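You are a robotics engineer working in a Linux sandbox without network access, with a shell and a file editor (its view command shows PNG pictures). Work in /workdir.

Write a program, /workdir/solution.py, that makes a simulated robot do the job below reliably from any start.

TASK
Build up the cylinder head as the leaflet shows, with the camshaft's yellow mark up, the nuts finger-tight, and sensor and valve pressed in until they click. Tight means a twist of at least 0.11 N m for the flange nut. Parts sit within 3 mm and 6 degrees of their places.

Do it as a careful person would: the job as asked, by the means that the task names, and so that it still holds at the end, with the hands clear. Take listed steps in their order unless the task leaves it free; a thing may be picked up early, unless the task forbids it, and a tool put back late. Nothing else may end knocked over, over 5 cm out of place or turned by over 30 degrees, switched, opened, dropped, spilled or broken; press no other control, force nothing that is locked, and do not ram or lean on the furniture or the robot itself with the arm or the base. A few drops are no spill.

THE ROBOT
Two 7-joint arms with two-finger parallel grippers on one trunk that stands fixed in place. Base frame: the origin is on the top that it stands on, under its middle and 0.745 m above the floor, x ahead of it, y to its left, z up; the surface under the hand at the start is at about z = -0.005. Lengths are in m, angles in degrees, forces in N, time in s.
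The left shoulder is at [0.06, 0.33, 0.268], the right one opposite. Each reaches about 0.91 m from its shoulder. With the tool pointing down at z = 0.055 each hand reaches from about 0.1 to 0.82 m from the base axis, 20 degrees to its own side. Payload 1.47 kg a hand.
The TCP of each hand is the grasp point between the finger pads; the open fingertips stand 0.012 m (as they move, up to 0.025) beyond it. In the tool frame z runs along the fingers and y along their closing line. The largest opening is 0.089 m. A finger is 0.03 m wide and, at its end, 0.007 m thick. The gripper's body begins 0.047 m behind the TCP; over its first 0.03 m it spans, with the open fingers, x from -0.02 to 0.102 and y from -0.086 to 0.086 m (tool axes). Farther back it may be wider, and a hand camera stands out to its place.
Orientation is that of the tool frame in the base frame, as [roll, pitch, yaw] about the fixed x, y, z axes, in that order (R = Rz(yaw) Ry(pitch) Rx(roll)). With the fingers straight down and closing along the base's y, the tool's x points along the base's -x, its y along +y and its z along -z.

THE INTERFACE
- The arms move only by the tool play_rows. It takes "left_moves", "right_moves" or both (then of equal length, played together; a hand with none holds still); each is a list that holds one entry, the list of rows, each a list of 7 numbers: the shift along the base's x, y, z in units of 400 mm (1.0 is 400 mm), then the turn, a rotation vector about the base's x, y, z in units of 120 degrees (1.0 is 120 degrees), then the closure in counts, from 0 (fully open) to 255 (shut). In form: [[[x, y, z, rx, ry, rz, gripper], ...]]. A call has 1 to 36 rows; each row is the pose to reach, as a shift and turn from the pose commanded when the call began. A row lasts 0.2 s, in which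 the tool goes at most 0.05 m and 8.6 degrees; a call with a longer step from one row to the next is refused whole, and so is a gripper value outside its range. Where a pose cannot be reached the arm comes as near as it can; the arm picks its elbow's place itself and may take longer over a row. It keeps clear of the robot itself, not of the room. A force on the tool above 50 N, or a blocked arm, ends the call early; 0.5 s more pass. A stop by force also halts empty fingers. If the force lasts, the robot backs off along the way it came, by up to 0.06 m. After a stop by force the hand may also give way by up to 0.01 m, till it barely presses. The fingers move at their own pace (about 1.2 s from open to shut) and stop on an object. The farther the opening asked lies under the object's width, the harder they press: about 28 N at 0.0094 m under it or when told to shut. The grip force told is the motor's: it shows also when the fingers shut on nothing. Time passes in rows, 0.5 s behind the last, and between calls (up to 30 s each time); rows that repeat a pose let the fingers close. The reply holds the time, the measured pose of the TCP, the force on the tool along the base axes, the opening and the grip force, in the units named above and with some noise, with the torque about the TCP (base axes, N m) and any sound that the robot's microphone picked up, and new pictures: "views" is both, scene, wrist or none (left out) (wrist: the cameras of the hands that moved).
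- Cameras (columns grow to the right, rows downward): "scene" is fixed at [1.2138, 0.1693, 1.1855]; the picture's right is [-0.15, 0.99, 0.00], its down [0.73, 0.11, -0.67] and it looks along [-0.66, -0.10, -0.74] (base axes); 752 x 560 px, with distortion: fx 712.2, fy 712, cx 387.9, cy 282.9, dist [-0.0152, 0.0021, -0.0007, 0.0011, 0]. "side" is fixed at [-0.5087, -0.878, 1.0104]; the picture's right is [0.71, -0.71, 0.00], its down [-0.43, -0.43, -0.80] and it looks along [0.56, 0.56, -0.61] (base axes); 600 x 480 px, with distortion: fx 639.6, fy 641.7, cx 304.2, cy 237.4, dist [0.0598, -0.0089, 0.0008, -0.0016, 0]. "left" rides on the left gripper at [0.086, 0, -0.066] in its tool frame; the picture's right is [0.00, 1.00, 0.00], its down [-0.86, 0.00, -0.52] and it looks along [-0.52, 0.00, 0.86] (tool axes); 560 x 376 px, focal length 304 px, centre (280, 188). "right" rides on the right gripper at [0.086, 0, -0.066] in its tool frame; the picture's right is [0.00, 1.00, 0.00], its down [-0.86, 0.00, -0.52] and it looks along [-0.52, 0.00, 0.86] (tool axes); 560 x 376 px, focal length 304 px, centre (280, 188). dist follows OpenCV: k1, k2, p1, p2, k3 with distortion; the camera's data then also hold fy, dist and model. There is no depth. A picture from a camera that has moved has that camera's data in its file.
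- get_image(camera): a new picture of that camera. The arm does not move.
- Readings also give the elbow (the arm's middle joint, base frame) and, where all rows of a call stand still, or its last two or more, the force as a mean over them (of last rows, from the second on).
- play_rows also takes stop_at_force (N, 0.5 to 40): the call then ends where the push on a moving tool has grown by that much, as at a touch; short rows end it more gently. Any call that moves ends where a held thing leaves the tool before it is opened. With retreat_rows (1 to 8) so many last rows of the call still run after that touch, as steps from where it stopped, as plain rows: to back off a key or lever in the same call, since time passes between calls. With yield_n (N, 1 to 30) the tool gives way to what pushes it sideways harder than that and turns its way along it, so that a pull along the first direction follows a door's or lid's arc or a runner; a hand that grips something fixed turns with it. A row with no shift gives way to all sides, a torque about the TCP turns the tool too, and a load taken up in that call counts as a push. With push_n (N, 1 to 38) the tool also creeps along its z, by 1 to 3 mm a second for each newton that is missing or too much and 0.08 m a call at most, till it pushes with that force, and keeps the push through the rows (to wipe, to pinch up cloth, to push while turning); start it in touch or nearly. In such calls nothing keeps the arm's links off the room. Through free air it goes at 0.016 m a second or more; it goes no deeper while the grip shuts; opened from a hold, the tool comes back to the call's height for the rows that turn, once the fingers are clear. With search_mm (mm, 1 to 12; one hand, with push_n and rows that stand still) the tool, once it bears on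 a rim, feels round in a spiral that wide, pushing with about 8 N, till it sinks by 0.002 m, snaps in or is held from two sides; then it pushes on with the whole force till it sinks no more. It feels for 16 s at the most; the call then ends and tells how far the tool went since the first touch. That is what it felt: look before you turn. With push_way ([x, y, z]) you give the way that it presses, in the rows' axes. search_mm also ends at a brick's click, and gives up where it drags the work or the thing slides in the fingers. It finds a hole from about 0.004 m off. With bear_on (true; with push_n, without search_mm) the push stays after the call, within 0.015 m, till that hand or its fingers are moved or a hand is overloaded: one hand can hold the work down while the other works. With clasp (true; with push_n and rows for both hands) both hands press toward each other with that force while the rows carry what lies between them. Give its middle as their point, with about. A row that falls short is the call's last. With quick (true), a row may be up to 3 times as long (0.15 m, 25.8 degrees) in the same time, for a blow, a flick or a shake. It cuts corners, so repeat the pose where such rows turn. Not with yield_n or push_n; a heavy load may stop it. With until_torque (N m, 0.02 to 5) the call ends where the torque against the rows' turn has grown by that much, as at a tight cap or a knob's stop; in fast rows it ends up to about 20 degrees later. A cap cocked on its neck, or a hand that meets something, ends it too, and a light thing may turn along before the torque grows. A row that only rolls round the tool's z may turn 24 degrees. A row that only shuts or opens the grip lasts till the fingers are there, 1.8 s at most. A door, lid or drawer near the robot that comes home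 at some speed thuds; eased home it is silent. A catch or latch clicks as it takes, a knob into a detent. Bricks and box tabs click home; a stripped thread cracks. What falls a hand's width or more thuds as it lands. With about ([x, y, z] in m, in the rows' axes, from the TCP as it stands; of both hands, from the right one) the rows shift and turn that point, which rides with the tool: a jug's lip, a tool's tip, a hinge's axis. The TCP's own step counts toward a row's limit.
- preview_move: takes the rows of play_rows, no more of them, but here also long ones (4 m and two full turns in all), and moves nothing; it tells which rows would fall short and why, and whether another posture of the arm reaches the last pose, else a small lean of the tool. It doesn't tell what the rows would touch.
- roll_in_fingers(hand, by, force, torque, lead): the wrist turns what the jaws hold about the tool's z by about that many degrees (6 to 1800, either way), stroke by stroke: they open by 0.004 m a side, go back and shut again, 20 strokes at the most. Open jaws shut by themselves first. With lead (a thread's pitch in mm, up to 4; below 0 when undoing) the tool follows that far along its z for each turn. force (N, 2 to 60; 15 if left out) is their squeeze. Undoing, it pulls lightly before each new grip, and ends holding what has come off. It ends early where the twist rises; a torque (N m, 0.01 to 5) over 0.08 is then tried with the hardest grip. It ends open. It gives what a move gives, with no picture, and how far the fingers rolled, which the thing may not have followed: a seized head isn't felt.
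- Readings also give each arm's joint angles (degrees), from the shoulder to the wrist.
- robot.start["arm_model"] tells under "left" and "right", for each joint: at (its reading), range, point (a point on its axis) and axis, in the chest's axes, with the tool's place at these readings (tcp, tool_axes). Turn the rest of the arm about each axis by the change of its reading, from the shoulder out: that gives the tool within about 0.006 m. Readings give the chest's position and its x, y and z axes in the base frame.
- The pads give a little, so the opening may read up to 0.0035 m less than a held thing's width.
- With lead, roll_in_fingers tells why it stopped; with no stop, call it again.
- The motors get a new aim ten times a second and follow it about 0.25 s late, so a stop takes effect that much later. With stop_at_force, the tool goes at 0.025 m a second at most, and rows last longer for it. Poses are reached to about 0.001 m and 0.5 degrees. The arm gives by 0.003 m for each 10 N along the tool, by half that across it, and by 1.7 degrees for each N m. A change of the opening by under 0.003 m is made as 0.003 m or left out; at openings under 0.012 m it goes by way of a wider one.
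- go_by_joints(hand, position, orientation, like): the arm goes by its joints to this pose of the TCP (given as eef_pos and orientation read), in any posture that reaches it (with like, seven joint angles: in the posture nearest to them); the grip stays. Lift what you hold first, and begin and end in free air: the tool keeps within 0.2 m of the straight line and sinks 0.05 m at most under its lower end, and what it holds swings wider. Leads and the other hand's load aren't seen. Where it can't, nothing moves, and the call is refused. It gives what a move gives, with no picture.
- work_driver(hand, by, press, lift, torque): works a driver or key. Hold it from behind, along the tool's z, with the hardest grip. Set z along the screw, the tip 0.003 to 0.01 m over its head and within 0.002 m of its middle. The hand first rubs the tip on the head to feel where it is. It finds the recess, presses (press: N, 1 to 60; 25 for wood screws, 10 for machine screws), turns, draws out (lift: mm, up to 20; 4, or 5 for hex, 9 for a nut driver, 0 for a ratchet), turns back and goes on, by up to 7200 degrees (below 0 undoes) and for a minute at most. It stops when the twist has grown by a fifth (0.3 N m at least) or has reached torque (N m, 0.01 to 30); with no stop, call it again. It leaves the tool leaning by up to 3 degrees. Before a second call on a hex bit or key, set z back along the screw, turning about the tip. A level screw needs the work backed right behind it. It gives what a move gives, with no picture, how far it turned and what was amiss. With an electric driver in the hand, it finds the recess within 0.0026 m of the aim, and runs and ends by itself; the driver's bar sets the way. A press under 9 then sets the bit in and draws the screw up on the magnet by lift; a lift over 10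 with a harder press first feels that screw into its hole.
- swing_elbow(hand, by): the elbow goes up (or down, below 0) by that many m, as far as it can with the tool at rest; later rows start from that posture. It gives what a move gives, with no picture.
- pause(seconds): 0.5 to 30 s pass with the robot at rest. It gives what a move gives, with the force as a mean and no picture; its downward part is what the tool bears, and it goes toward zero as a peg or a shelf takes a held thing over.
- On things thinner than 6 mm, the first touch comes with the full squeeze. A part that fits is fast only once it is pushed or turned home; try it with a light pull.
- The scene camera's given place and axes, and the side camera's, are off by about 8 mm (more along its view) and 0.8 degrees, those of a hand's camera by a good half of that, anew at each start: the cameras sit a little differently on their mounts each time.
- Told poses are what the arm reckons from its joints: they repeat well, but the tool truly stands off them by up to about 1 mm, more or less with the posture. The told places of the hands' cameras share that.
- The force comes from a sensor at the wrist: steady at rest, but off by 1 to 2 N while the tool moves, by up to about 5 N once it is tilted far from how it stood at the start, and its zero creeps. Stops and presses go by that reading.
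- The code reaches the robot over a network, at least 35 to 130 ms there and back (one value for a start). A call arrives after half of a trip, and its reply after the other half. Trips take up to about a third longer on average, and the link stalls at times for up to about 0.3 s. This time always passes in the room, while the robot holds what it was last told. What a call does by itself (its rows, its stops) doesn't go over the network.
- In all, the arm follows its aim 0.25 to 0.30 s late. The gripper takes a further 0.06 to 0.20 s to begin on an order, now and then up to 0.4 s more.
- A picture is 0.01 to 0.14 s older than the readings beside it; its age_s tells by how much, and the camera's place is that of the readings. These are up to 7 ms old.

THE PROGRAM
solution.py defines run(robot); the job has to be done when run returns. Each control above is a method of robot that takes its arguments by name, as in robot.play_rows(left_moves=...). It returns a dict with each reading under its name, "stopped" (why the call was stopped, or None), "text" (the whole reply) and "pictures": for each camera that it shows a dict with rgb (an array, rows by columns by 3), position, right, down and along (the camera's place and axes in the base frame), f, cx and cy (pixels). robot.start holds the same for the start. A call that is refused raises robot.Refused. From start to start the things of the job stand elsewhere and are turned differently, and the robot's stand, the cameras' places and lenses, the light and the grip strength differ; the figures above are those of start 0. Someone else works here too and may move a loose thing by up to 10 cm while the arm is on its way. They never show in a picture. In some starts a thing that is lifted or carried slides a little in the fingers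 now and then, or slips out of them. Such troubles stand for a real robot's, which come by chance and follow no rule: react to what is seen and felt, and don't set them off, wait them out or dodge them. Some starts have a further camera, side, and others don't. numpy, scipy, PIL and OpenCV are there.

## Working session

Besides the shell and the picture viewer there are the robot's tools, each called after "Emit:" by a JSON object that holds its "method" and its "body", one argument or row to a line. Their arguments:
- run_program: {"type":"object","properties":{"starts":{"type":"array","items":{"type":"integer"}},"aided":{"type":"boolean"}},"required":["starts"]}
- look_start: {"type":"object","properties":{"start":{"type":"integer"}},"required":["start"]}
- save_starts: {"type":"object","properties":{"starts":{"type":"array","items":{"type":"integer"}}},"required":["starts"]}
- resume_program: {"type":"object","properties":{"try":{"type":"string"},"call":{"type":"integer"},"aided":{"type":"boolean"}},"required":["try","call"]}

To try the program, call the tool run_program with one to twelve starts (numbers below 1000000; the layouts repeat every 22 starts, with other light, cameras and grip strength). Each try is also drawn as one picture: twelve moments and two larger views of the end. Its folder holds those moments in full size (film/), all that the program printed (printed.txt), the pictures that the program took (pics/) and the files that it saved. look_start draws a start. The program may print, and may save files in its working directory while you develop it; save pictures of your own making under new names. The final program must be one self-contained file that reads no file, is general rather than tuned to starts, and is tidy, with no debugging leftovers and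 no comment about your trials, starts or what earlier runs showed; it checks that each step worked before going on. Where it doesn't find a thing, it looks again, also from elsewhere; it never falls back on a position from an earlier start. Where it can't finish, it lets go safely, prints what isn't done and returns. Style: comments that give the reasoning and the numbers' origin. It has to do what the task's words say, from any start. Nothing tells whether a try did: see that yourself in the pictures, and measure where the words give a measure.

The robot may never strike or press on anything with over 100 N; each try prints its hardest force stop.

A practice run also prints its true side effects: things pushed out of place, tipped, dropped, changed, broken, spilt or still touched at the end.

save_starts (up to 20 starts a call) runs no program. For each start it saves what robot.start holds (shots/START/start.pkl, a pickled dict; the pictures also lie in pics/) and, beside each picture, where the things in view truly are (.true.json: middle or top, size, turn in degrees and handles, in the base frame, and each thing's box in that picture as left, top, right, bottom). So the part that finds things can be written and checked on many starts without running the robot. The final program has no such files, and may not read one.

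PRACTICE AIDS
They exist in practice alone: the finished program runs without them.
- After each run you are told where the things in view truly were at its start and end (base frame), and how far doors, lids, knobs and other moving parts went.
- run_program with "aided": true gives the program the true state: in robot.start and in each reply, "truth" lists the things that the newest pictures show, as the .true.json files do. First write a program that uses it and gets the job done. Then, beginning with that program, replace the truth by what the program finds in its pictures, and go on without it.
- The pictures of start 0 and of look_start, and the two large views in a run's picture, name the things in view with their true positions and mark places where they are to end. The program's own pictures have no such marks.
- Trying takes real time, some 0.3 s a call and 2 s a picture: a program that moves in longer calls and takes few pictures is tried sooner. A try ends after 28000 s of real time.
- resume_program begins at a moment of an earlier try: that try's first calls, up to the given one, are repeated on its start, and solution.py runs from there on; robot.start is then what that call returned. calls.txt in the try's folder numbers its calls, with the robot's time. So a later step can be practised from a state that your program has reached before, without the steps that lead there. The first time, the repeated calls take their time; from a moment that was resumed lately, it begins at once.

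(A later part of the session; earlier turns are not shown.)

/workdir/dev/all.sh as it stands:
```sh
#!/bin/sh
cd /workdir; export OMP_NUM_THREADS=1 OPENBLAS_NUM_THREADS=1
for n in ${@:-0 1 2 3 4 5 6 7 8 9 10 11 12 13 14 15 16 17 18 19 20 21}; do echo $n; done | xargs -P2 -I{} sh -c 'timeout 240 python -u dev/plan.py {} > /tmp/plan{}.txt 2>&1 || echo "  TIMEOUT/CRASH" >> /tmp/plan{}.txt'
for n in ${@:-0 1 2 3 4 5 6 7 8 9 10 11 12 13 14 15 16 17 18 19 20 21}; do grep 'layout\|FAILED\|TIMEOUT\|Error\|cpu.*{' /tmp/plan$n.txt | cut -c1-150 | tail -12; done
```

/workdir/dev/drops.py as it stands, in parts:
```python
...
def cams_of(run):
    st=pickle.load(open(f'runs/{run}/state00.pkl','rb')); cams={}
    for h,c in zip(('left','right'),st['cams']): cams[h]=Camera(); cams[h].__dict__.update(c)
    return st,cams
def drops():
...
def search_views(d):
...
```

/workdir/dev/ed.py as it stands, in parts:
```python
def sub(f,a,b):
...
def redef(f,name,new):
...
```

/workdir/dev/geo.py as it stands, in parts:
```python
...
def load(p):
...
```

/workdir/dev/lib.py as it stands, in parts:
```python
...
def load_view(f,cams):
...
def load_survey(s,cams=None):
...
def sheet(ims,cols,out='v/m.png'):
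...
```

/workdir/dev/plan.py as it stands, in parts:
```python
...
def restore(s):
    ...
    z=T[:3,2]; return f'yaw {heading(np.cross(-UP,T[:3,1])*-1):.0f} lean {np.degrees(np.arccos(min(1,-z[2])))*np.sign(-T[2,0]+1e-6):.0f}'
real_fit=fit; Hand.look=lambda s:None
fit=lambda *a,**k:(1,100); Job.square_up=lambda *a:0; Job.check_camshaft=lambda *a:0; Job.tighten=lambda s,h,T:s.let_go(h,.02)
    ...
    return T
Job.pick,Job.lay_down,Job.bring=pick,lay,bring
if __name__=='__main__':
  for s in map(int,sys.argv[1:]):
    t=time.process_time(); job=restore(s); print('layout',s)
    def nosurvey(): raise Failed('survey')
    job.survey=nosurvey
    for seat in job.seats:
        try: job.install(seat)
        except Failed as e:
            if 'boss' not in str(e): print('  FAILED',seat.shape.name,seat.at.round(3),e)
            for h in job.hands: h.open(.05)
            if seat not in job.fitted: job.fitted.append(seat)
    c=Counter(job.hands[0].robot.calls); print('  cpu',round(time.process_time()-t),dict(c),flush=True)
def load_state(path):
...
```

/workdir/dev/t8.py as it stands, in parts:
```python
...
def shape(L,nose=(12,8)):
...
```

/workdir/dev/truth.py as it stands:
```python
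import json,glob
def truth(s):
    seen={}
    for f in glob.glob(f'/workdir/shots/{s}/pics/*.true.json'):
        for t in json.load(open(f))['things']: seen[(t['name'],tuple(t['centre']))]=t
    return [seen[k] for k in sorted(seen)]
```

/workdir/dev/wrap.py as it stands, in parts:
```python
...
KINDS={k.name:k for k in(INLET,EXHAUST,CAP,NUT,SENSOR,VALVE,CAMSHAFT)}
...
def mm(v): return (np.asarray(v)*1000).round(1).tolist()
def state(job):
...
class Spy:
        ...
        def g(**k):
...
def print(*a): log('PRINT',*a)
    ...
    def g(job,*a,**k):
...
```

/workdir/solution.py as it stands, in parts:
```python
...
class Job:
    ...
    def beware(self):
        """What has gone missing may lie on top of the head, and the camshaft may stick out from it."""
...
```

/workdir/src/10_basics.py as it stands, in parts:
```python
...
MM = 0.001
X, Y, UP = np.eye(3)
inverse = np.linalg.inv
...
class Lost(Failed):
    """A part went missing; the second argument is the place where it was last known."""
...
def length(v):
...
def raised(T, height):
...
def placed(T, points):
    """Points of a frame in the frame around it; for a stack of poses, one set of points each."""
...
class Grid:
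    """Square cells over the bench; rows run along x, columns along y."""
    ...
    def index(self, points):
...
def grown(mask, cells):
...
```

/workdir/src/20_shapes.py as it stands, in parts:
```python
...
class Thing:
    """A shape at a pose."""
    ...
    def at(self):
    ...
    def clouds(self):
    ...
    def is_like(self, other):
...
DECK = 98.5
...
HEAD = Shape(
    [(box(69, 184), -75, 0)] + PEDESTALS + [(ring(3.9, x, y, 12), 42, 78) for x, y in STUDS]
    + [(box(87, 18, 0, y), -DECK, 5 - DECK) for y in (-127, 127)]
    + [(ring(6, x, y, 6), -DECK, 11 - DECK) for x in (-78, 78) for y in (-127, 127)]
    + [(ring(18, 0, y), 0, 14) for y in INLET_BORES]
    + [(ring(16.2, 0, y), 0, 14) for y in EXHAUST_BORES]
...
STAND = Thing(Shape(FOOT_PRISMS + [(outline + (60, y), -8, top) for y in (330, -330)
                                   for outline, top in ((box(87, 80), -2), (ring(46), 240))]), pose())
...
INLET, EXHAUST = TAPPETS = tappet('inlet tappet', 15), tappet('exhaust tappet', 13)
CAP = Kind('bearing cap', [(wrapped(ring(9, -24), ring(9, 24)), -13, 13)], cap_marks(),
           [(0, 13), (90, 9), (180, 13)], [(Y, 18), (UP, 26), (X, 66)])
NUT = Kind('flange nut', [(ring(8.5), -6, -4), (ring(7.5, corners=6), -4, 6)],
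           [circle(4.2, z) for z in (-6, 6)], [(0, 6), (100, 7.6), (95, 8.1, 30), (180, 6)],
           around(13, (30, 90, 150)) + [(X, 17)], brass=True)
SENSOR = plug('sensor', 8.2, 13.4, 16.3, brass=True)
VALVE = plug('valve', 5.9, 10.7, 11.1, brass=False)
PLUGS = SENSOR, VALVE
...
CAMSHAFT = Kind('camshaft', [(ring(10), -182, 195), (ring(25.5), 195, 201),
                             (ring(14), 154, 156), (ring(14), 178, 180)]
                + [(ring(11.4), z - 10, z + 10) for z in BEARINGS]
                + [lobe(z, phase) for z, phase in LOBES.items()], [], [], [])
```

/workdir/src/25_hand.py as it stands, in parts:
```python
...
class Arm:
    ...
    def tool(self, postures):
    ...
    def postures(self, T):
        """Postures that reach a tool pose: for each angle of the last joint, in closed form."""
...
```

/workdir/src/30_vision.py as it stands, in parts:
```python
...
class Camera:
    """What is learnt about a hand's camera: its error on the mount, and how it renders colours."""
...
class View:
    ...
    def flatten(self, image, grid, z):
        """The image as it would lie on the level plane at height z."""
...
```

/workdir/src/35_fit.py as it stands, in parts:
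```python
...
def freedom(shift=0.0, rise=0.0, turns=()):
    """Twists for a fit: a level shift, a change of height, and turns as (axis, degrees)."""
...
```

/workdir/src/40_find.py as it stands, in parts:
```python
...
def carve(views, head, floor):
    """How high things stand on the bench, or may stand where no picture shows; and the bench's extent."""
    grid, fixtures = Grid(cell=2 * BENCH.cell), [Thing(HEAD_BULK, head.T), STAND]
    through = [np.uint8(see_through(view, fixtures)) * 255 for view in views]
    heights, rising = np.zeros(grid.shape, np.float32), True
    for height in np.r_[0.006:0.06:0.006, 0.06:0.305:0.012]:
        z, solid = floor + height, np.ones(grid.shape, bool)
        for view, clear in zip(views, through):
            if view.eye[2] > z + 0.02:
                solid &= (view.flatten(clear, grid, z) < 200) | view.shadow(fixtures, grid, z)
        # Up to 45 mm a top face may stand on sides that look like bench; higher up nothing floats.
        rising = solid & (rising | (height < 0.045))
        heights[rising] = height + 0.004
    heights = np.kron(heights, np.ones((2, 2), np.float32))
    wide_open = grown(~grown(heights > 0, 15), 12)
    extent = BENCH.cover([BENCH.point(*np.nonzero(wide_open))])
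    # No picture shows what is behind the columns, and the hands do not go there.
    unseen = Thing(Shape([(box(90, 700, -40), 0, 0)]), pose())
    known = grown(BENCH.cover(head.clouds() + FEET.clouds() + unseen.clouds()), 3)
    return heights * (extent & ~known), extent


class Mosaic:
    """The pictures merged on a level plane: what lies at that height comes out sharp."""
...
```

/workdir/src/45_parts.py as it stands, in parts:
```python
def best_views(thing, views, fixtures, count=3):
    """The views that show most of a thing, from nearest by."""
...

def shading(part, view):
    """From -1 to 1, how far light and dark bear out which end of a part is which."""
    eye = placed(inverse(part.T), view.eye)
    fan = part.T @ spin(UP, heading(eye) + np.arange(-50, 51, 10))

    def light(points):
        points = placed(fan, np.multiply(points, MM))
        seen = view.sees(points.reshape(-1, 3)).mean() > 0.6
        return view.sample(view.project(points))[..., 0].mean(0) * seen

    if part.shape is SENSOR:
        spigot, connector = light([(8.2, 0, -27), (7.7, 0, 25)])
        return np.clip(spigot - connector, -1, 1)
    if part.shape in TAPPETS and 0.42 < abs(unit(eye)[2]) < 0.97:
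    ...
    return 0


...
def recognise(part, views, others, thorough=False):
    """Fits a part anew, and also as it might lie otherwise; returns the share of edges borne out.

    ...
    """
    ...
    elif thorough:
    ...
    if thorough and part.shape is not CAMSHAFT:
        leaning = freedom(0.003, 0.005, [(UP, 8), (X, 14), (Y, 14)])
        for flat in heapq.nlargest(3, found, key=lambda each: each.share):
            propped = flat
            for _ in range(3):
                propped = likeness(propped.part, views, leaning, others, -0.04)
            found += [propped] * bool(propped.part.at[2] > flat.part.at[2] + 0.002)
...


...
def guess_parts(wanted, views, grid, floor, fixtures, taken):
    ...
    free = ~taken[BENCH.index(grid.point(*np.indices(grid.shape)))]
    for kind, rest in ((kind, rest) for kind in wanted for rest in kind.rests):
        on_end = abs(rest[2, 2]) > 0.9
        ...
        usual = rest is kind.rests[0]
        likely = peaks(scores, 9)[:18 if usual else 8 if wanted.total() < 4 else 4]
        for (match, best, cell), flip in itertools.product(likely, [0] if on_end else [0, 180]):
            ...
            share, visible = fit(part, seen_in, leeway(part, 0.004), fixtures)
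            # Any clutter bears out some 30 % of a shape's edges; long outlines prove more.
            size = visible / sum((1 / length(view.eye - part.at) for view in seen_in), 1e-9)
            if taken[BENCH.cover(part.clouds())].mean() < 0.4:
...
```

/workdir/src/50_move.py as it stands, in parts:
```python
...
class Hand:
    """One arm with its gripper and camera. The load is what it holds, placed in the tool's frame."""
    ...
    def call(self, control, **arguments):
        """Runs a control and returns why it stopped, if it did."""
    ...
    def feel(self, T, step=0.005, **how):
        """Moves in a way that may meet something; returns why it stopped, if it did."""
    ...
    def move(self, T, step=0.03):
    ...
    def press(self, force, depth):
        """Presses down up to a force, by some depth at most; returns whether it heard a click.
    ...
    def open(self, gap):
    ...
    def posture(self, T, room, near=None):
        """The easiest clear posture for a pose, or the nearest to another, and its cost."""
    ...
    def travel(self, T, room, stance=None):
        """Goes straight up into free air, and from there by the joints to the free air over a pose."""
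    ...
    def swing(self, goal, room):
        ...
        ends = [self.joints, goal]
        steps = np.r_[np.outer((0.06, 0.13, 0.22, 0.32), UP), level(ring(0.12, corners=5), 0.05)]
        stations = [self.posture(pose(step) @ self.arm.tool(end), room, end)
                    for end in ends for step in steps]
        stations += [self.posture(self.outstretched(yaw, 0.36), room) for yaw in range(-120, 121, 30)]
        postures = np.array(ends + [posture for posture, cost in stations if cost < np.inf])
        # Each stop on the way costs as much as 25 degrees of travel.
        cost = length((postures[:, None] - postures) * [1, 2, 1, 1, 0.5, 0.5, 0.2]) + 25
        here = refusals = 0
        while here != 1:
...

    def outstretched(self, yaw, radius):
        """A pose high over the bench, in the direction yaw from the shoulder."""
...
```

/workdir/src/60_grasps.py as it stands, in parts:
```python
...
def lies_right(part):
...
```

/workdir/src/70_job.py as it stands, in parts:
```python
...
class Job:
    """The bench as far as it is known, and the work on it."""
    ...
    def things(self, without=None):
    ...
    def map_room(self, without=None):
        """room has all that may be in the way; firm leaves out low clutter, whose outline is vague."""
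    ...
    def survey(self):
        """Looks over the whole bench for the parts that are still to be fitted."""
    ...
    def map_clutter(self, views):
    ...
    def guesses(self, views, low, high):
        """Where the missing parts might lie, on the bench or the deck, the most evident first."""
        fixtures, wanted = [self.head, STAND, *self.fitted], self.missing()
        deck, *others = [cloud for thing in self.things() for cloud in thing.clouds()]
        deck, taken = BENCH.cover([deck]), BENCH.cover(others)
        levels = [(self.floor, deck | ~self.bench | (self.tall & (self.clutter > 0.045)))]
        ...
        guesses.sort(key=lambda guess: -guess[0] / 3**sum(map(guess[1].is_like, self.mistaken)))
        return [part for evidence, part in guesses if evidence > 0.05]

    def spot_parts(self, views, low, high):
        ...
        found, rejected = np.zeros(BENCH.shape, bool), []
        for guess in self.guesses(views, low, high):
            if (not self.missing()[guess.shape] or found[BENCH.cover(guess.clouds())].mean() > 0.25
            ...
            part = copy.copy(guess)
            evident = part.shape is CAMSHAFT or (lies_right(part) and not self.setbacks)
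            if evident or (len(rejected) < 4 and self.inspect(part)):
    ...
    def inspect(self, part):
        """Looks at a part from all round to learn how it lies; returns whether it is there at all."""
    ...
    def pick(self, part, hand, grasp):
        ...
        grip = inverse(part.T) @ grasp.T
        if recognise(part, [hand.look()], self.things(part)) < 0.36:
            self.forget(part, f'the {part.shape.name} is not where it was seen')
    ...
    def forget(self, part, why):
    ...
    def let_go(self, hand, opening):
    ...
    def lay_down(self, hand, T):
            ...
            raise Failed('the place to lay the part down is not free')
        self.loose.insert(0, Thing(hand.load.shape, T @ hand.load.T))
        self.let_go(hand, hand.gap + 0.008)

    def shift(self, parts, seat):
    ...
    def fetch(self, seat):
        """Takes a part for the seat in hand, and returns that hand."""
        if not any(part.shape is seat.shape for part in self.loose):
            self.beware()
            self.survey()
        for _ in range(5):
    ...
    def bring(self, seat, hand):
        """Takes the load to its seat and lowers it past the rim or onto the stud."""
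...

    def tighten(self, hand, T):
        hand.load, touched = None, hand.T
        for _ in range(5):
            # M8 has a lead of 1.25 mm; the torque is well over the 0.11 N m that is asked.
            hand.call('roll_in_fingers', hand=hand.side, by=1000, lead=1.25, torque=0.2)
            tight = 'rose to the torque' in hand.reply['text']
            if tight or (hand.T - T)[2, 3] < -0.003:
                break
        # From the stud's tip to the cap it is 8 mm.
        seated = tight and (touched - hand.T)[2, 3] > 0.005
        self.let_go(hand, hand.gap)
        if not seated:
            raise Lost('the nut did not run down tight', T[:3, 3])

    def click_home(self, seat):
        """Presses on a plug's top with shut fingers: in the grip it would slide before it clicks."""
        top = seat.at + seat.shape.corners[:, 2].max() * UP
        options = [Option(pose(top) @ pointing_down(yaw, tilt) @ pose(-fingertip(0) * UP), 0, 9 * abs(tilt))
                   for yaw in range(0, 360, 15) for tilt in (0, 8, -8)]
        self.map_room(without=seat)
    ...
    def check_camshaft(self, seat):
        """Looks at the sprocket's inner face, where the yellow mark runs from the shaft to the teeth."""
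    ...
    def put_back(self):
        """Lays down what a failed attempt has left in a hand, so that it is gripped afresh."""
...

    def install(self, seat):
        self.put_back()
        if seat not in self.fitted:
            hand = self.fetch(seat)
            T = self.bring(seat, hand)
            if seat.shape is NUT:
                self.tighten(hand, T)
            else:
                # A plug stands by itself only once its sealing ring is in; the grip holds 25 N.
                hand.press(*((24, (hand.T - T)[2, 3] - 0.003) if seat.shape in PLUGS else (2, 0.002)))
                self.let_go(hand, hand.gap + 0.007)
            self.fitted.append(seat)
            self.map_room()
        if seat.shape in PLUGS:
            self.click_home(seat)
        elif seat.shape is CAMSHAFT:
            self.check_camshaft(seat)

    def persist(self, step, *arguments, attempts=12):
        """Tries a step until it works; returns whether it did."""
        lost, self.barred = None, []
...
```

```bash
cd /workdir; cat > /tmp/e.py <<'E'
exec(open('dev/ed.py').read())
sub('70',"        return [part for evidence, part in guesses if evidence > 0.05]","        return [guess for guess in guesses if guess[0] > 0.05]")
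sub('70','''Where the missing parts might lie, on the bench or the deck, the most evident first.''','''Evidence and pose for missing parts on the bench or the deck, the most promising first.''')
sub('70',"        for guess in self.guesses(views, low, high):","        for evidence, guess in self.guesses(views, low, high):")
sub('70',"(lies_right(part) and not self.setbacks)","(evidence > 0.2 and lies_right(part) and not self.setbacks)")
sub('70',"""            self.beware()
""","")
sub('70',"self.things(part)) < 0.36:","self.things(part)) < (0.28 if self.setbacks else 0.36):")
sub('70','''        self.loose.insert(0, Thing(hand.load.shape, T @ hand.load.T))
        self.let_go(hand, hand.gap + 0.008)
''','''        part = Thing(hand.load.shape, T @ hand.load.T)
        self.loose.insert(0, part)
        self.let_go(hand, hand.gap + 0.008)
        if part.shape is not CAMSHAFT:
            height = placed(part.T, part.shape.corners)[:, 2].min() - self.floor
            part.T = raised(part.T, -height * (height < 0.015))
            if not self.inspect(part):
                self.forget(part, f'the {part.shape.name} did not stay where it was laid')
''')
redef('70','tighten','''
    def tighten(self, hand, T):
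        """Centres a nut on the stud's tip and leans on it with 2 N so that it catches; then runs it down."""
        hand.move(raised(hand.T, 0.002))
        hand.press(4, 0.006)
        hand.feel(raised(hand.T, -0.0007))
        hand.load, touched = None, hand.T
        for _ in range(7):
            # M8 has a lead of 1.25 mm; the torque is well over the 0.11 N m that is asked.
            hand.call('roll_in_fingers', hand=hand.side, by=1000, lead=1.25, torque=0.2)
            tight = 'rose to the torque' in hand.reply['text']
            if tight or hand.gap < 0.012 or (hand.T - T)[2, 3] < -0.003:
                break
        # From the stud's tip to the cap it is 8 mm.
        seated = tight and (touched - hand.T)[2, 3] > 0.005
        self.let_go(hand, hand.gap)
        if not seated:
            raise Lost('the nut did not run down tight', T[:3, 3])
''')
redef('70','install','''
    def install(self, seat):
        self.put_back()
        clicked = False
        if seat not in self.fitted:
            hand = self.fetch(seat)
            T = self.bring(seat, hand)
            if seat.shape is NUT:
                self.tighten(hand, T)
            else:
                # A plug stands by itself only once its sealing ring is in; the grip holds 25 N.
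                clicked = hand.press(*((24, (hand.T - T)[2, 3] - 0.003) if seat.shape in PLUGS else (2, 0.002)))
                self.let_go(hand, hand.gap + 0.007)
            self.fitted.append(seat)
            self.map_room()
        if seat.shape in PLUGS and not clicked:
            self.click_home(seat)
        elif seat.shape is CAMSHAFT:
            self.check_camshaft(seat)
''')
E
python /tmp/e.py; cat dev/state.py; cat dev/mock.py; grep -B12 -A3 snap runs/034_start14/moves.txt | head -16 | sed 's/J\[.*\] N/N/' | cut -c1-150
```

```text
# builds the after-survey state of each layout from stored pictures
exec(open('dev/lib.py').read()); exec(open('dev/mock.py').read())
import os
os.makedirs('dev/st',exist_ok=True)
for s in map(int,sys.argv[1:]):
    t=time.process_time()
    job=Job(Mock(s%100)); V,_=load_survey(s,{h.side:h.camera for h in job.hands})
    far=[v for v in V[:20]]; near=V[20:]
    job.overview=lambda hand:[v for v in far if v.hand==hand.side]
    job.round_the_head=lambda hand:[v for v in near if v.hand==hand.side]
    job.survey()
    st=dict(head=job.head.T,clutter=job.clutter,bench=job.bench,tall=job.tall,loose=[(p.shape.name,p.T) for p in job.loose],seats=[(p.shape.name,p.T) for p in job.seats],cams=[h.camera.__dict__ for h in job.hands])
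    pickle.dump(st,open(f'dev/st/{s%100}.pkl','wb')); print(s,len(job.loose),{k.name:v for k,v in job.missing().items()},round(time.process_time()-t),flush=True)
class Mock:
    class Refused(Exception): pass
    def __init__(s,n):
        s.n=n; s.start=pickle.load(open(f'/workdir/shots/{n}/start.pkl','rb')); s.r=dict(s.start); s.A={h:Arm(s.start,h) for h in('left','right')}
        s.q={h:np.array(s.start[h+'_joint angles']) for h in s.A}; s.calls=[]
        s.V=[(json.load(open(f[:-4]+'.json')),f) for f in sorted(glob.glob(f'/workdir/survey/{n}/v*.png'))]
    def rep(s,h):
        T=s.A[h].tool(s.q[h]); s.r=dict(s.r); s.r.update({h+'_eef_pos':T[:3,3].tolist(),h+'_orientation':Rot.from_matrix(T[:3,:3]).as_euler('xyz',True).tolist(),h+'_joint angles':s.q[h].tolist()}); return s.r
    def preview_move(s,**k): return {'text':'every row is in reach'}
    def play_rows(s,views=None,**k):
        h='left' if 'left_moves' in k else 'right'; T=s.A[h].tool(s.q[h])
        for r in k[h+'_moves'][0][-1:]:
            Q=s.A[h].postures(nudged(T,np.r_[np.array(r[:3])*.4,np.radians(r[3:6])*120]))
            s.q[h]=Q[length(Q-s.q[h]).argmin()]
        s.rep(h); s.r[h+'_finger_gap']=FULL_GAP*(1-r[6]/255); s.calls.append('r')
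        if views:
            e=placed(s.A[h].tool(s.q[h]),CAMERA_AT); c,f=min((v for v in s.V if v[0]['hand']==h),key=lambda v:length(v[0]['position']-e))
            s.r['pictures']={h:{**{k:c[k] for k in('position','right','down','along','f','cx','cy')},'rgb':cv2.imread(f)[:,:,::-1]}}
        return s.r
    def go_by_joints(s,hand,position,orientation,like):
        P=s.A[hand].tool(np.linspace(s.q[hand],like,20))[:,:3,3]; d=unit(P[-1]-P[0])
        if length(np.cross(P-P[0],d)).max()>.2 or P[:,2].min()<min(P[0,2],P[-1,2])-.05: s.calls.append('X'); raise s.Refused
        s.q[hand]=np.array(like); s.calls.append('J'); return s.rep(hand)
746 2077.9 play_rows left {} p[337.3, 179.4, 209.7] o[179.9, 45.0, -131.3] F[-1.2, 0.2, 0.4] M[-0.09, -0.01, -0.08] g0.0221 None []
748 2080.7 play_rows left {'stop_at_force': 5} p[337.5, 178.8, 159.6] o[179.9, 45.0, -131.3] F[-1.5, 0.2, 0.5] M[-0.1, -0.04, -0.11] g0.0221 None []
749 2081.6 play_rows left {} p[337.6, 178.6, 159.9] o[179.9, 45.0, -131.3] F[-1.4, 0.4, 0.6] M[-0.13, -0.02, -0.11] g0.0221 None []
751 2084.7 play_rows left {'stop_at_force': 5} p[337.3, 178.3, 142.1] o[-179.7, 45.0, -131.5] F[-1.1, -0.3, -0.7] M[-0.14, -0.04, -0.14] g0.0221 J[54,
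752 2085.6 play_rows left {} p[337.4, 178.4, 142.1] o[-179.6, 44.9, -131.5] F[-2.7, -1.5, 0.1] M[-0.25, 0.01, -0.16] g0.0221 None []
753 2086.4 play_rows left {} p[337.1, 178.3, 142.0] o[-179.4, 45.3, -131.3] F[-0.2, 0.5, 5.0] M[-0.13, -0.14, -0.18] g0.0221 None []
754 2087.3 play_rows left {} p[337.3, 178.2, 141.7] o[-179.6, 45.3, -131.4] F[-3.6, -0.2, 7.7] M[-0.04, -0.07, -0.11] g0.0221 None []
755 2088.2 play_rows left {} p[337.1, 178.3, 141.2] o[-179.4, 45.4, -131.3] F[-2.0, 0.0, 9.5] M[-0.01, -0.11, -0.08] g0.0221 None []
756 2089.1 play_rows left {} p[337.1, 178.2, 141.1] o[-179.4, 45.4, -131.2] F[-1.9, 0.4, 10.3] M[-0.01, -0.12, -0.1] g0.0221 None []
757 2089.9 play_rows left {} p[337.3, 178.2, 140.4] o[-179.3, 45.5, -131.2] F[-2.6, 1.0, 12.1] M[0.06, -0.18, -0.11] g0.0221 None []
758 2090.8 play_rows left {} p[337.1, 178.2, 140.0] o[-179.1, 45.7, -131.0] F[-0.6, 1.0, 13.9] M[0.1, -0.23, -0.1] g0.0221 None []
759 2091.7 play_rows left {} p[336.9, 178.2, 138.1] o[-179.1, 45.7, -131.0] F[-0.1, 0.9, 12.9] M[0.05, -0.23, -0.14] g0.0221 None []
760 2092.6 play_rows left {} p[336.9, 178.2, 137.2] o[-179.3, 45.5, -131.2] F[-3.6, -0.8, 12.7] M[0.05, -0.16, -0.12] g0.0221 None ['heard: snap']
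761 2093.6 play_rows left {} p[337.0, 178.4, 137.4] o[-179.3, 45.1, -131.4] F[0.8, -2.7, -0.8] M[-0.25, -0.11, -0.2] g0.0221 None []
762 2095.1 play_rows left {} p[337.0, 178.6, 137.4] o[-179.2, 45.0, -131.4] F[-1.5, 0.5, 0.8] M[-0.13, -0.04, -0.12] g0.0288 None []
764 2096.9 play_rows left {} p[336.4, 179.1, 212.5] o[-179.9, 44.8, -131.5] F[-1.2, 0.5, 0.7] M[-0.14, -0.01, -0.11] g0.0288 None []
```

```bash
cd /workdir; cat > /tmp/e.py <<'E'
exec(open('dev/ed.py').read())
sub('40','''    heights = np.kron(heights, np.ones((2, 2), np.float32))
    wide_open = grown(~grown(heights > 0, 15), 12)
''','''    # Furniture beyond the edge may pass for bench in one picture, but not in most of them.
    votes = sum(view.flatten(np.float32(clear) - 140 * ~view.fingers, grid, floor)
                for view, clear in zip(views, through))
    heights, votes = (np.kron(cells, np.ones((2, 2), np.float32)) for cells in (heights, votes))
    wide_open = grown(~grown((heights > 0) | (votes <= 0), 15), 12)
''')
E
python /tmp/e.py; cat > /tmp/c.py <<'E'
exec(open('dev/drops.py').read())
ims=[]
for r in sorted(glob.glob('runs/035*'))[:12]:
    run=r[5:]; st,cams=cams_of(run); head=Thing(HEAD,st['head']); floor=head.at[2]-DECK*MM
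    V=[load_view(f[:-5]+'.png',cams) for f in sorted(glob.glob(r+'/v*.json')) if json.load(open(f))['stack'][:2]==['begin','survey']]
    H,E=carve(V,head,floor)
    im=cv2.applyColorMap(np.uint8(np.sqrt(H/.31)*255),cv2.COLORMAP_TURBO); im[~E]=0; im[st['bench']&~E]=255
    ims.append(cv2.resize(im,None,fx=.4,fy=.4,interpolation=cv2.INTER_AREA))
sheet(ims,4)
E
timeout 500 python /tmp/c.py
```

```text
(no output)
```

View /workdir/v/m.png

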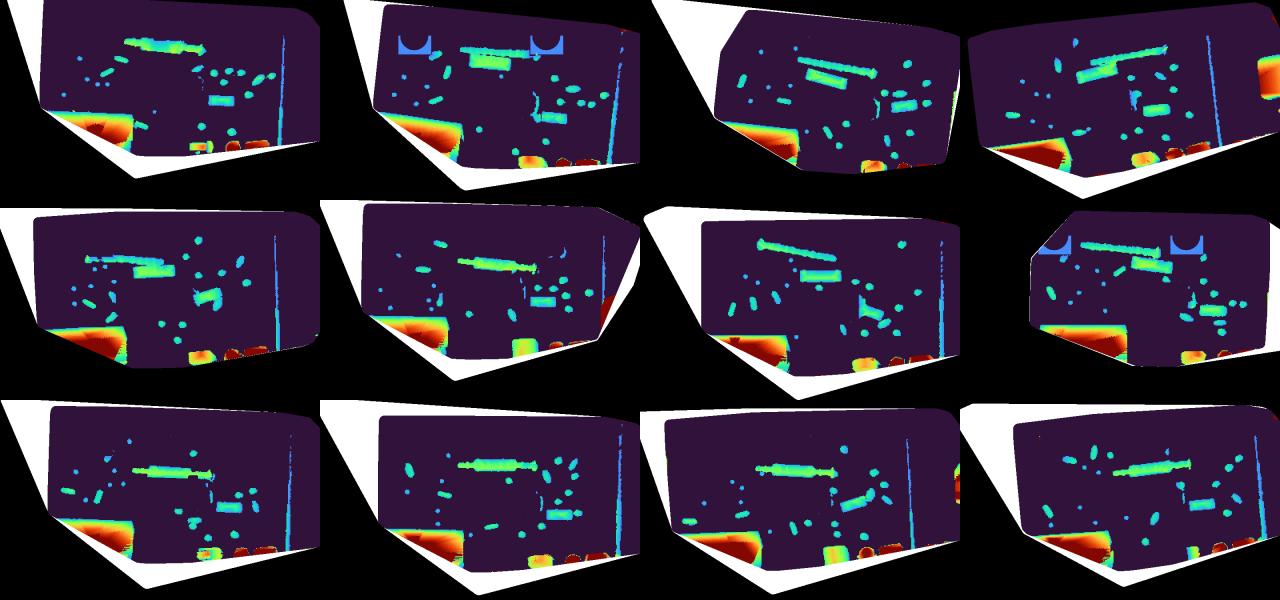

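```bash
cd /workdir; cat > /tmp/e.py <<'E'
exec(open('dev/ed.py').read())
sub('40','''    return heights * (extent & ~known), extent''','''    # Tall things at the bench's edge stand partly outside of what is seen to be bench.
    return heights * ((extent | grown(extent & (heights > 0.09), 40)) & ~known), extent''')
E
python /tmp/e.py
python - <<'E'
s=open('/workdir/dev/state.py').read()
s=s.replace("    job.survey()\n","""    INS=[]
    def ins(p):
        sh=recognise(p,best_views(p,V,[job.head],4),job.things(p),True); INS.append((p.shape.name,p.at.round(3).tolist(),round(float(p.T[2,2]),2),round(float(sh),2))); return sh>.3
    job.inspect=ins; g=job.guesses; G=[]
    job.guesses=lambda *a:(G.extend(g(*a)),G)[1]
    job.survey(); ev=sorted(round(float(max(e for e,q in G if q.is_like(p))),2) for p in job.loose)
    fa=sorted((round(float(e),2) for e,q in G if all(length(q.at-p.at)>.03 for p in job.loose) and q.shape is not CAMSHAFT),reverse=True); print(s,'weakest',ev[:3],'false',fa[:2],INS)
""")
open('/workdir/dev/state.py','w').write(s)
s=open('/workdir/dev/plan.py').read()
s=s.replace("real_fit=fit;","real_rec=recognise; real_inspect=Job.inspect\nif __name__=='__main__': recognise=lambda *a,**k:1\nHT=[]\nreal_fit=fit;")
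s=s.replace("Job.pick,Job.lay_down,Job.bring=pick,lay,bring\n","""Job.pick,Job.lay_down,Job.bring=pick,lay,bring
_go=Hand.go_by_joints; _sw=Hand.swing; CUR=[]
def go(h,goal):
    if h.load: CUR.append(placed(h.arm.tool(np.linspace(h.joints,goal,20)),h.load.at[None])[:,0,2].max())
    return _go(h,goal)
def sw(h,*a):
    CUR.clear(); _sw(h,*a)
    if h.load: HT.append((round(max(CUR)*100),len(CUR)))
Hand.go_by_joints,Hand.swing=go,sw
""")
s=s.replace("dict(c),flush=True)","dict(c),'H',*sorted(h for h,_ in HT)[8:],'legs',sum(n for _,n in HT),flush=True)")
open('/workdir/dev/plan.py','w').write(s)
E
ls survey; export OMP_NUM_THREADS=1 OPENBLAS_NUM_THREADS=1; time dev/all.sh 0 1 5 8 12 18 | paste - - | cut -c1-200
```

```text
0
1
10
100
102
103
106
11
111
112
115
116
12
13
14
15
16
17
18
19
2
20
21
3
4
5
6
7
8
9
layout 0	  cpu 51 {'J': 145, 'r': 383} H 21 22 22 23 24 24 24 24 25 25 25 29 30 33 40 40 40 40 legs 43
layout 1	  cpu 59 {'J': 123, 'r': 363} H 21 22 22 23 23 24 24 24 24 24 26 29 31 39 40 40 40 legs 44
layout 5	  FAILED flange nut [ 0.381 -0.116  0.167] survey
  cpu 43 {'J': 143, 'r': 368} H 22 22 23 24 24 24 24 24 24 25 26 29 31 39 39 40 41 legs 44	layout 8
  cpu 63 {'J': 154, 'r': 408} H 20 21 21 22 22 24 24 24 24 24 24 25 25 29 29 29 30 39 40 40 legs 45	layout 12
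  FAILED valve [0.348 0.06  0.123] survey	  cpu 40 {'J': 118, 'r': 340} H 22 23 24 24 24 24 25 28 29 29 34 35 39 39 39 legs 39
layout 18	  cpu 42 {'J': 116, 'r': 340} H 24 24 24 24 24 25 25 25 25 26 29 29 35 39 39 legs 39
real	2m45.823s
user	4m59.574s
sys	0m0.835s
```

```bash
cd /workdir; cat > /tmp/e.py <<'E'
exec(open('dev/ed.py').read())
sub('50','''        stations += [self.posture(self.outstretched(yaw, 0.36), room) for yaw in range(-120, 121, 30)]
''','''        stations += [self.posture(raised(self.outstretched(yaw, 0.36), height), room)
                     for yaw in range(-120, 121, 30) for height in {0, -0.17 * bool(self.load)}]
''')
sub('50','''        # Each stop on the way costs as much as 25 degrees of travel.
        cost = length((postures[:, None] - postures) * [1, 2, 1, 1, 0.5, 0.5, 0.2]) + 25
''','''        # Each stop on the way costs as much as 25 degrees of travel. A load is carried no higher
        # than the head demands: a part that falls from higher up may bounce off the bench.
        stop = 12.5 + 1000 * bool(self.load) * np.maximum(self.arm.tool(postures)[:, 2, 3] - 0.24, 0)
        cost = length((postures[:, None] - postures) * [1, 2, 1, 1, 0.5, 0.5, 0.2]) + stop + stop[:, None]
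''')
sub('50',"np.outer((0.06, 0.13, 0.22, 0.32), UP)","np.outer((0.05, 0.11, 0.16, 0.22, 0.32), UP)")
E
python /tmp/e.py; export OMP_NUM_THREADS=1 OPENBLAS_NUM_THREADS=1; (timeout 280 python dev/state.py 100 5 112 103 > /tmp/o1 2>&1 & timeout 280 python dev/state.py 8 18 115 106 > /tmp/o2 2>&1; wait); cat /tmp/o1 /tmp/o2 | cut -c1-330; dev/all.sh 0 5 12 18 | cut -c1-200
```

```text
100 weakest [0.81, 0.99, 1.32] false [] []
100 20 {} 21
5 weakest [0.53, 0.54, 0.78] false [0.39, 0.33] []
5 19 {'flange nut': 1} 19
112 weakest [1.16, 1.24, 1.32] false [0.58, 0.58] []
112 19 {'valve': 1} 20
103 weakest [0.6, 0.9, 0.9] false [0.17, 0.17] []
103 20 {} 21
8 weakest [0.93, 1.04, 1.17] false [0.25, 0.21] []
8 20 {} 20
18 weakest [0.71, 0.98, 1.07] false [0.35, 0.29] []
18 20 {} 19
115 weakest [1.04, 1.06, 1.42] false [0.5, 0.5] []
115 20 {} 21
106 weakest [0.57, 0.64, 0.73] false [0.05] []
106 19 {'valve': 1} 21
layout 0
  cpu 55 {'J': 149, 'r': 383} H 21 22 22 22 23 23 24 24 24 24 24 24 25 25 25 25 29 33 legs 48
layout 5
  FAILED flange nut [ 0.381 -0.115  0.166] survey
  cpu 52 {'J': 137, 'r': 371} H 21 22 23 23 23 23 23 24 24 24 24 25 25 29 33 35 36 legs 45
layout 12
  FAILED valve [0.347 0.059 0.123] survey
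  cpu 43 {'J': 131, 'r': 354} H 22 22 22 22 23 23 24 24 24 24 24 24 24 25 29 30 legs 44
layout 18
  cpu 41 {'J': 116, 'r': 339} H 23 23 23 24 24 24 24 24 25 25 25 26 26 29 35 legs 40
```

```bash
cd /workdir; cat > /tmp/c.py <<'E'
exec(open('dev/lib.py').read()); KINDS={k.name:k for k in(INLET,EXHAUST,CAP,NUT,SENSOR,VALVE,CAMSHAFT)}
ims=[]
for s in(5,112,106):
    st=pickle.load(open(f'dev/st/{s%100}.pkl','rb')); cams={}
    for h,c in zip(('left','right'),st['cams']): cams[h]=Camera(); cams[h].__dict__.update(c)
    V,_=load_survey(s,cams); head=Thing(HEAD,st['head']); floor=head.at[2]-DECK*MM
    g=Grid(head.at[:2]-[.24,.42],head.at[:2]+[.24,.42],.0012); m=Mosaic(V,g,floor+.011,[head,STAND])
    c=m.colour; im=np.uint8(np.clip(np.dstack([c[...,0]-.5*c[...,2],c[...,0]+.25*c[...,1],c[...,0]+.3*c[...,2]])*70+120,0,255))
    for n,T in st['loose']:
        i,j=g.index(T[:3,3]); cv2.putText(im,n[:3],(int(j)+8,int(i)),0,.4,(0,0,255))
    ims.append(im); print(s,len(V),head.at,[t['centre'] for t in truth(s%100) if 'nut' in t['name'] and min(math.dist(t['centre'],T[:3,3]) for n,T in st['loose'])>.01])
sheet(ims,2)
E
timeout 500 python /tmp/c.py
```

```text
5 20 [0.37   0.053  0.0923] []
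112 26 [ 0.3874 -0.0256  0.0938] []
106 32 [ 0.3885 -0.0518  0.0982] []
```

View /workdir/v/m.png

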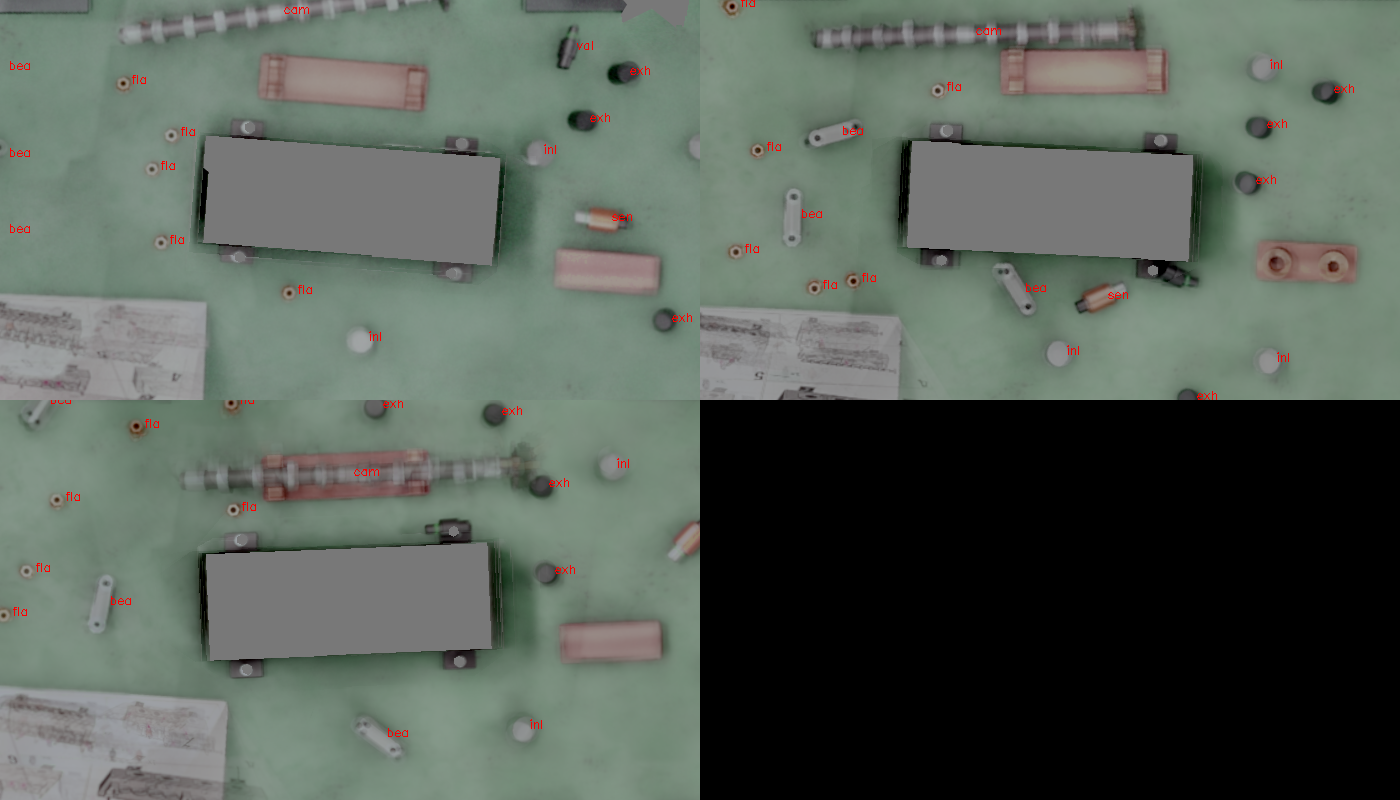

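```bash
cd /workdir; cat > /tmp/e.py <<'E'
exec(open('dev/ed.py').read())
sub('70','''        deck, *others = [cloud for thing in self.things() for cloud in thing.clouds()]
''','''        # A part may lie across the head's rails, which are only 5 mm high.
        deck, *others = [cloud for thing in self.things() for cloud in thing.clouds()
                         if cloud[:, 2].max() > self.floor + 0.006]
''')
sub('70',"(evidence > 0.2 and lies_right","(evidence > 0.7 and lies_right")
E
python /tmp/e.py; export OMP_NUM_THREADS=1 OPENBLAS_NUM_THREADS=1; (timeout 280 python dev/state.py 112 102 111 > /tmp/o1 2>&1 & timeout 280 python dev/state.py 106 116 115 > /tmp/o2 2>&1; wait); cat /tmp/o1 /tmp/o2 | cut -c1-330; sed -i 's/for s in(5,112,106)/for s in(5,)/; s/g=Grid(head.*0012)/g=Grid((-.1,-.75),(.75,.75),.0012)/; s/sheet(ims,2)/sheet(ims,1)/' /tmp/c.py; timeout 100 python /tmp/c.py
```

```text
112 weakest [1.16, 1.24, 1.32] false [0.58, 0.58] []
112 19 {'valve': 1} 20
102 weakest [1.28, 1.58, 1.59] false [0.27, 0.23] []
102 20 {} 21
111 weakest [0.7, 1.26, 1.28] false [0.21, 0.2] []
111 20 {} 21
106 weakest [0.57, 0.64, 0.73] false [0.05] [('flange nut', [0.268, -0.404, 0.006], 1.0, 0.43), ('flange nut', [0.354, -0.439, 0.006], 1.0, 0.48)]
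106 19 {'valve': 1} 27
116 weakest [0.64, 0.64, 0.95] false [0.12, 0.1] [('flange nut', [0.3, -0.243, -0.003], 1.0, 0.5), ('valve', [0.296, 0.246, 0.002], 0.0, 0.42)]
116 20 {} 26
115 weakest [1.04, 1.06, 1.42] false [0.5, 0.5] []
115 20 {} 21
5 20 [0.37   0.053  0.0923] []
```

View /workdir/v/m.png

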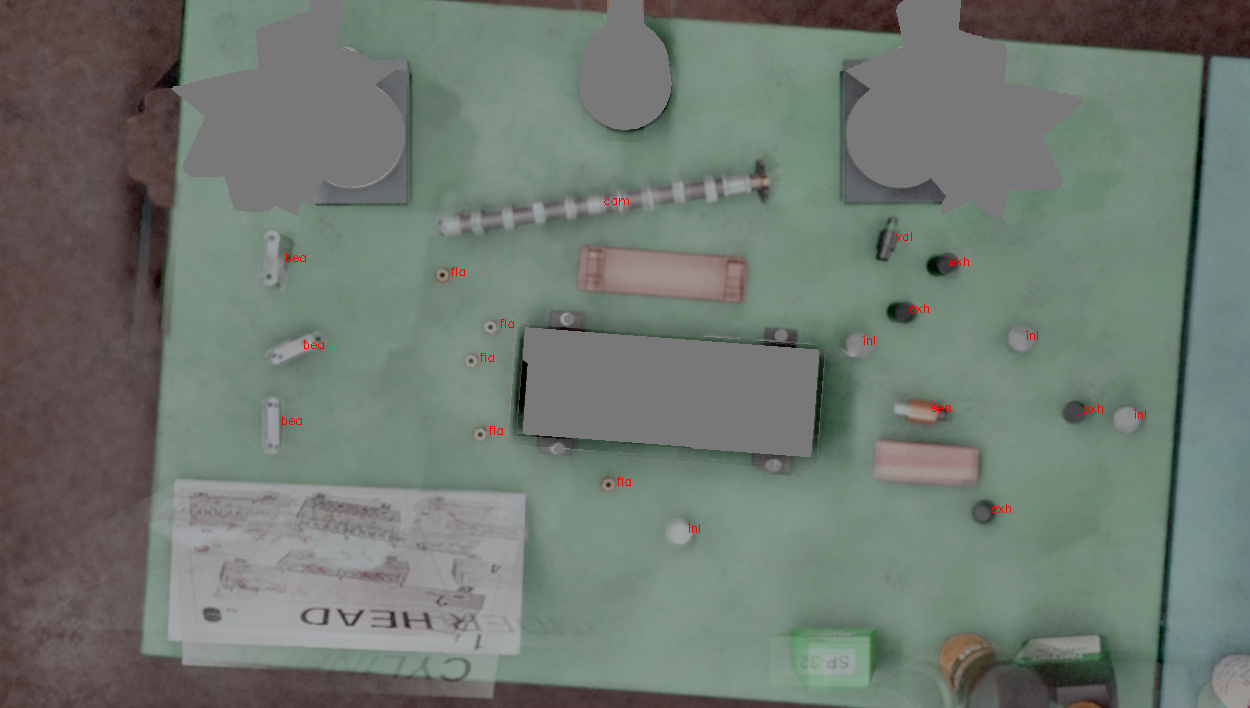

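```bash
cd /workdir; ls shots/5/pics; python - <<'E'
import cv2,json,glob
for f in glob.glob('shots/5/pics/*.true.json'):
    d=json.load(open(f)); d=d if isinstance(d,list) else d.get('things',d)
    print(f,[t['centre'] for t in d if 'nut' in t['name']])
im=cv2.imread('shots/5/pics/000_scene.png'); cv2.imwrite('v/m.png',cv2.resize(im[130:400,60:460],None,fx=3,fy=3,interpolation=cv2.INTER_CUBIC))
E
```

```text
000_left.json
000_left.png
000_left.true.json
000_right.json
000_right.png
000_right.true.json
000_scene.json
000_scene.png
000_scene.true.json
000_side.json
000_side.png
000_side.true.json
shots/5/pics/000_side.true.json [[0.482, -0.021, 0.0], [0.333, -0.186, 0.0], [0.421, -0.175, 0.0], [0.23, -0.22, 0.0]]
shots/5/pics/000_scene.true.json [[0.482, -0.021, 0.0], [0.333, -0.186, 0.0], [0.421, -0.175, 0.0], [0.23, -0.22, 0.0]]
shots/5/pics/000_right.true.json [[0.482, -0.021, 0.0], [0.333, -0.186, 0.0], [0.421, -0.175, 0.0], [0.23, -0.22, 0.0]]
shots/5/pics/000_left.true.json [[0.482, -0.021, 0.0], [0.333, -0.186, 0.0], [0.421, -0.175, 0.0], [0.23, -0.22, 0.0]]
```

View /workdir/v/m.png

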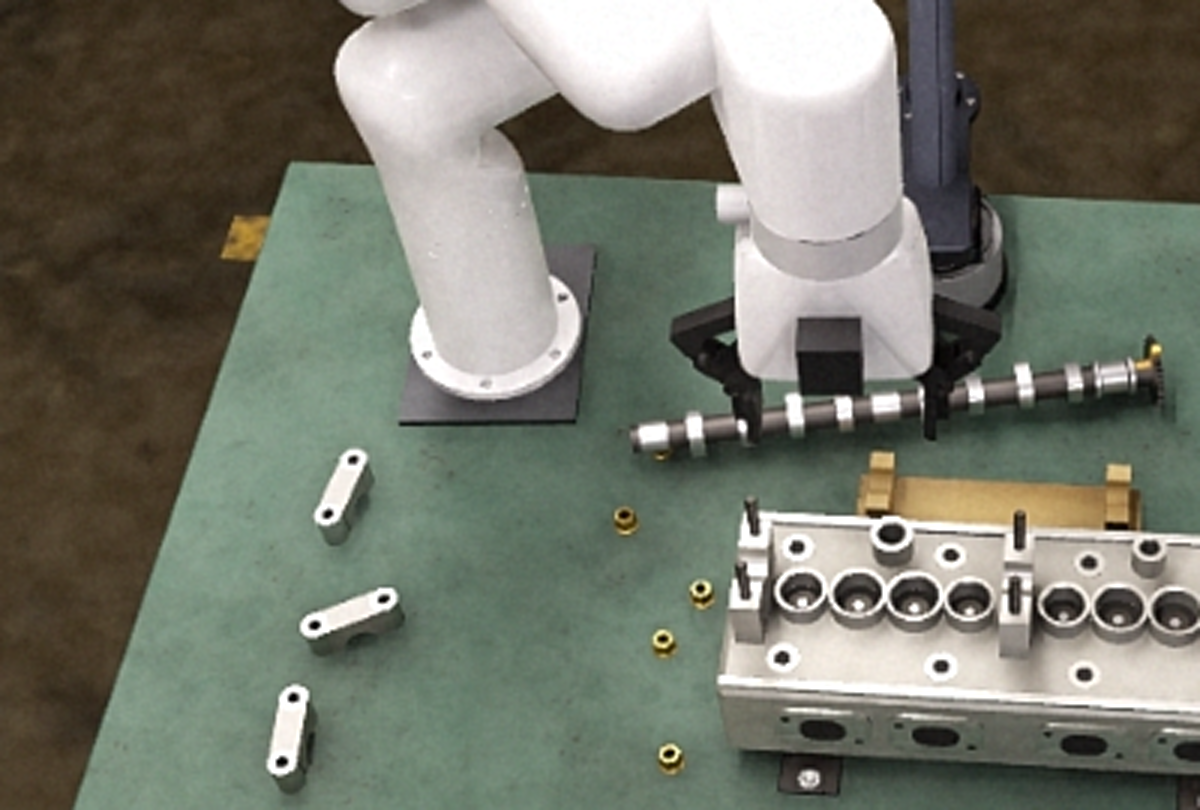

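```bash
cd /workdir; cat > /tmp/e.py <<'E'
exec(open('dev/ed.py').read())
sub('45','''        leaning = freedom(0.003, 0.005, [(UP, 8), (X, 14), (Y, 14)])
''','')
sub('45',"views, leaning, others","views, LEANING, others")
sub('45','''def shading(part, view):''','''LEANING = freedom(0.003, 0.005, [(UP, 8), (X, 14), (Y, 14)])


def shading(part, view):''')
sub('45','''            # Any clutter bears out some 30 % of a shape's edges; long outlines prove more.
''','''            if few:
                share = max(share, fit(copy.copy(part), seen_in, LEANING, fixtures)[0])
            # Any clutter bears out some 30 % of a shape's edges; long outlines prove more.
''')
sub('45',"8 if wanted.total() < 4 else 4]","8 if few else 4]")
sub('45',"    for kind, rest in ((kind, rest) for kind in wanted","    few = wanted.total() < 4\n    for kind, rest in ((kind, rest) for kind in wanted")
E
python /tmp/e.py; cat > dev/rank.py <<'E'
exec(open('dev/drops.py').read())
def report(name,job,V,lo,hi,place):
    t=time.time(); G=job.guesses(V,lo,hi); U=[]
    for e,p in G:
        if not any(p.is_like(q) for _,q in U): U.append((e,p))
    print(name,'%.0fs'%(time.time()-t),*[('*' if math.dist(p.at[:2],place[:2])<.012 else '')+'%.2f'%e+('@%d,%d,%d'%tuple(placed(inverse(job.head.T),p.at)*1e3) if i<2 else '') for i,(e,p) in enumerate(U[:8])],flush=True)
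if ARGS[0]=='v':
  for s,xy in((112,(85,153)),(106,(-87,118)),(116,None),(115,None),(102,None)):
    job=restore(s%100); st=pickle.load(open(f'dev/st/{s%100}.pkl','rb'))
    for h,c in zip(job.hands,st['cams']): h.camera.__dict__.update(c)
    V,_=load_survey(s,{h.side:h.camera for h in job.hands}); job.picked_at=1
    place=placed(job.head.T,np.array([*xy,0])*MM) if xy else next(p.at for p in job.loose if p.shape is VALVE)
    job.loose=[p for p in job.loose if p.shape is not VALVE]
    report(str(s),job,V,(-0.04,-0.74),(0.78,0.78),place)
else:
  for d in drops():
    if d['kind'] not in ARGS[0] : continue
    job=load_state(d['run']+'/state00.pkl'); V=search_views(d); j=json.load(open(V[0].name[:-4]+'.json'))
    job.loose=[Thing(KINDS[n],np.array(T)) for n,T in j['loose']]; job.picked_at=1; at=np.array(d['at'])
    job.map_clutter([load_view(f[:-5]+'.png',d['cams']) for f in sorted(glob.glob(f"runs/{d['run']}/v*.json"))[:33] if json.load(open(f))['stack'][:2]==['begin','survey']])
    job.missing=lambda:Counter({KINDS[d['kind']]:1})
    report(f"{d['run']} {V[0].name[-7:-4]} {d['kind']} {bool(d['true'])}",job,V,at[:2]-.25,at[:2]+.25,d['place'])
E
export OMP_NUM_THREADS=1 OPENBLAS_NUM_THREADS=1; (timeout 400 python dev/rank.py v > /tmp/o1 2>&1 & timeout 400 python dev/rank.py 'flange nut valve sensor inlet tappet' > /tmp/o2 2>&1; wait); cat /tmp/o1 /tmp/o2 | cut -c1-230
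```

```text
112 8s *0.40@83,153,-87 0.23@-75,-119,-87 0.18 0.17
106 9s
116 9s *0.65@-93,90,-87 0.07@-76,115,-87
115 9s *1.20@80,93,-87 0.69@-76,-135,-87 0.05
102 9s *1.36@115,111,-87
Traceback (most recent call last):
  File "/workdir/dev/rank.py", line 18, in <module>
    job=load_state(d['run']+'/state00.pkl'); V=search_views(d); j=json.load(open(V[0].name[:-4]+'.json'))
                                               ~~~~~~~~~~~~^^^
  File "<string>", line 14, in search_views
IndexError: list index out of range
```

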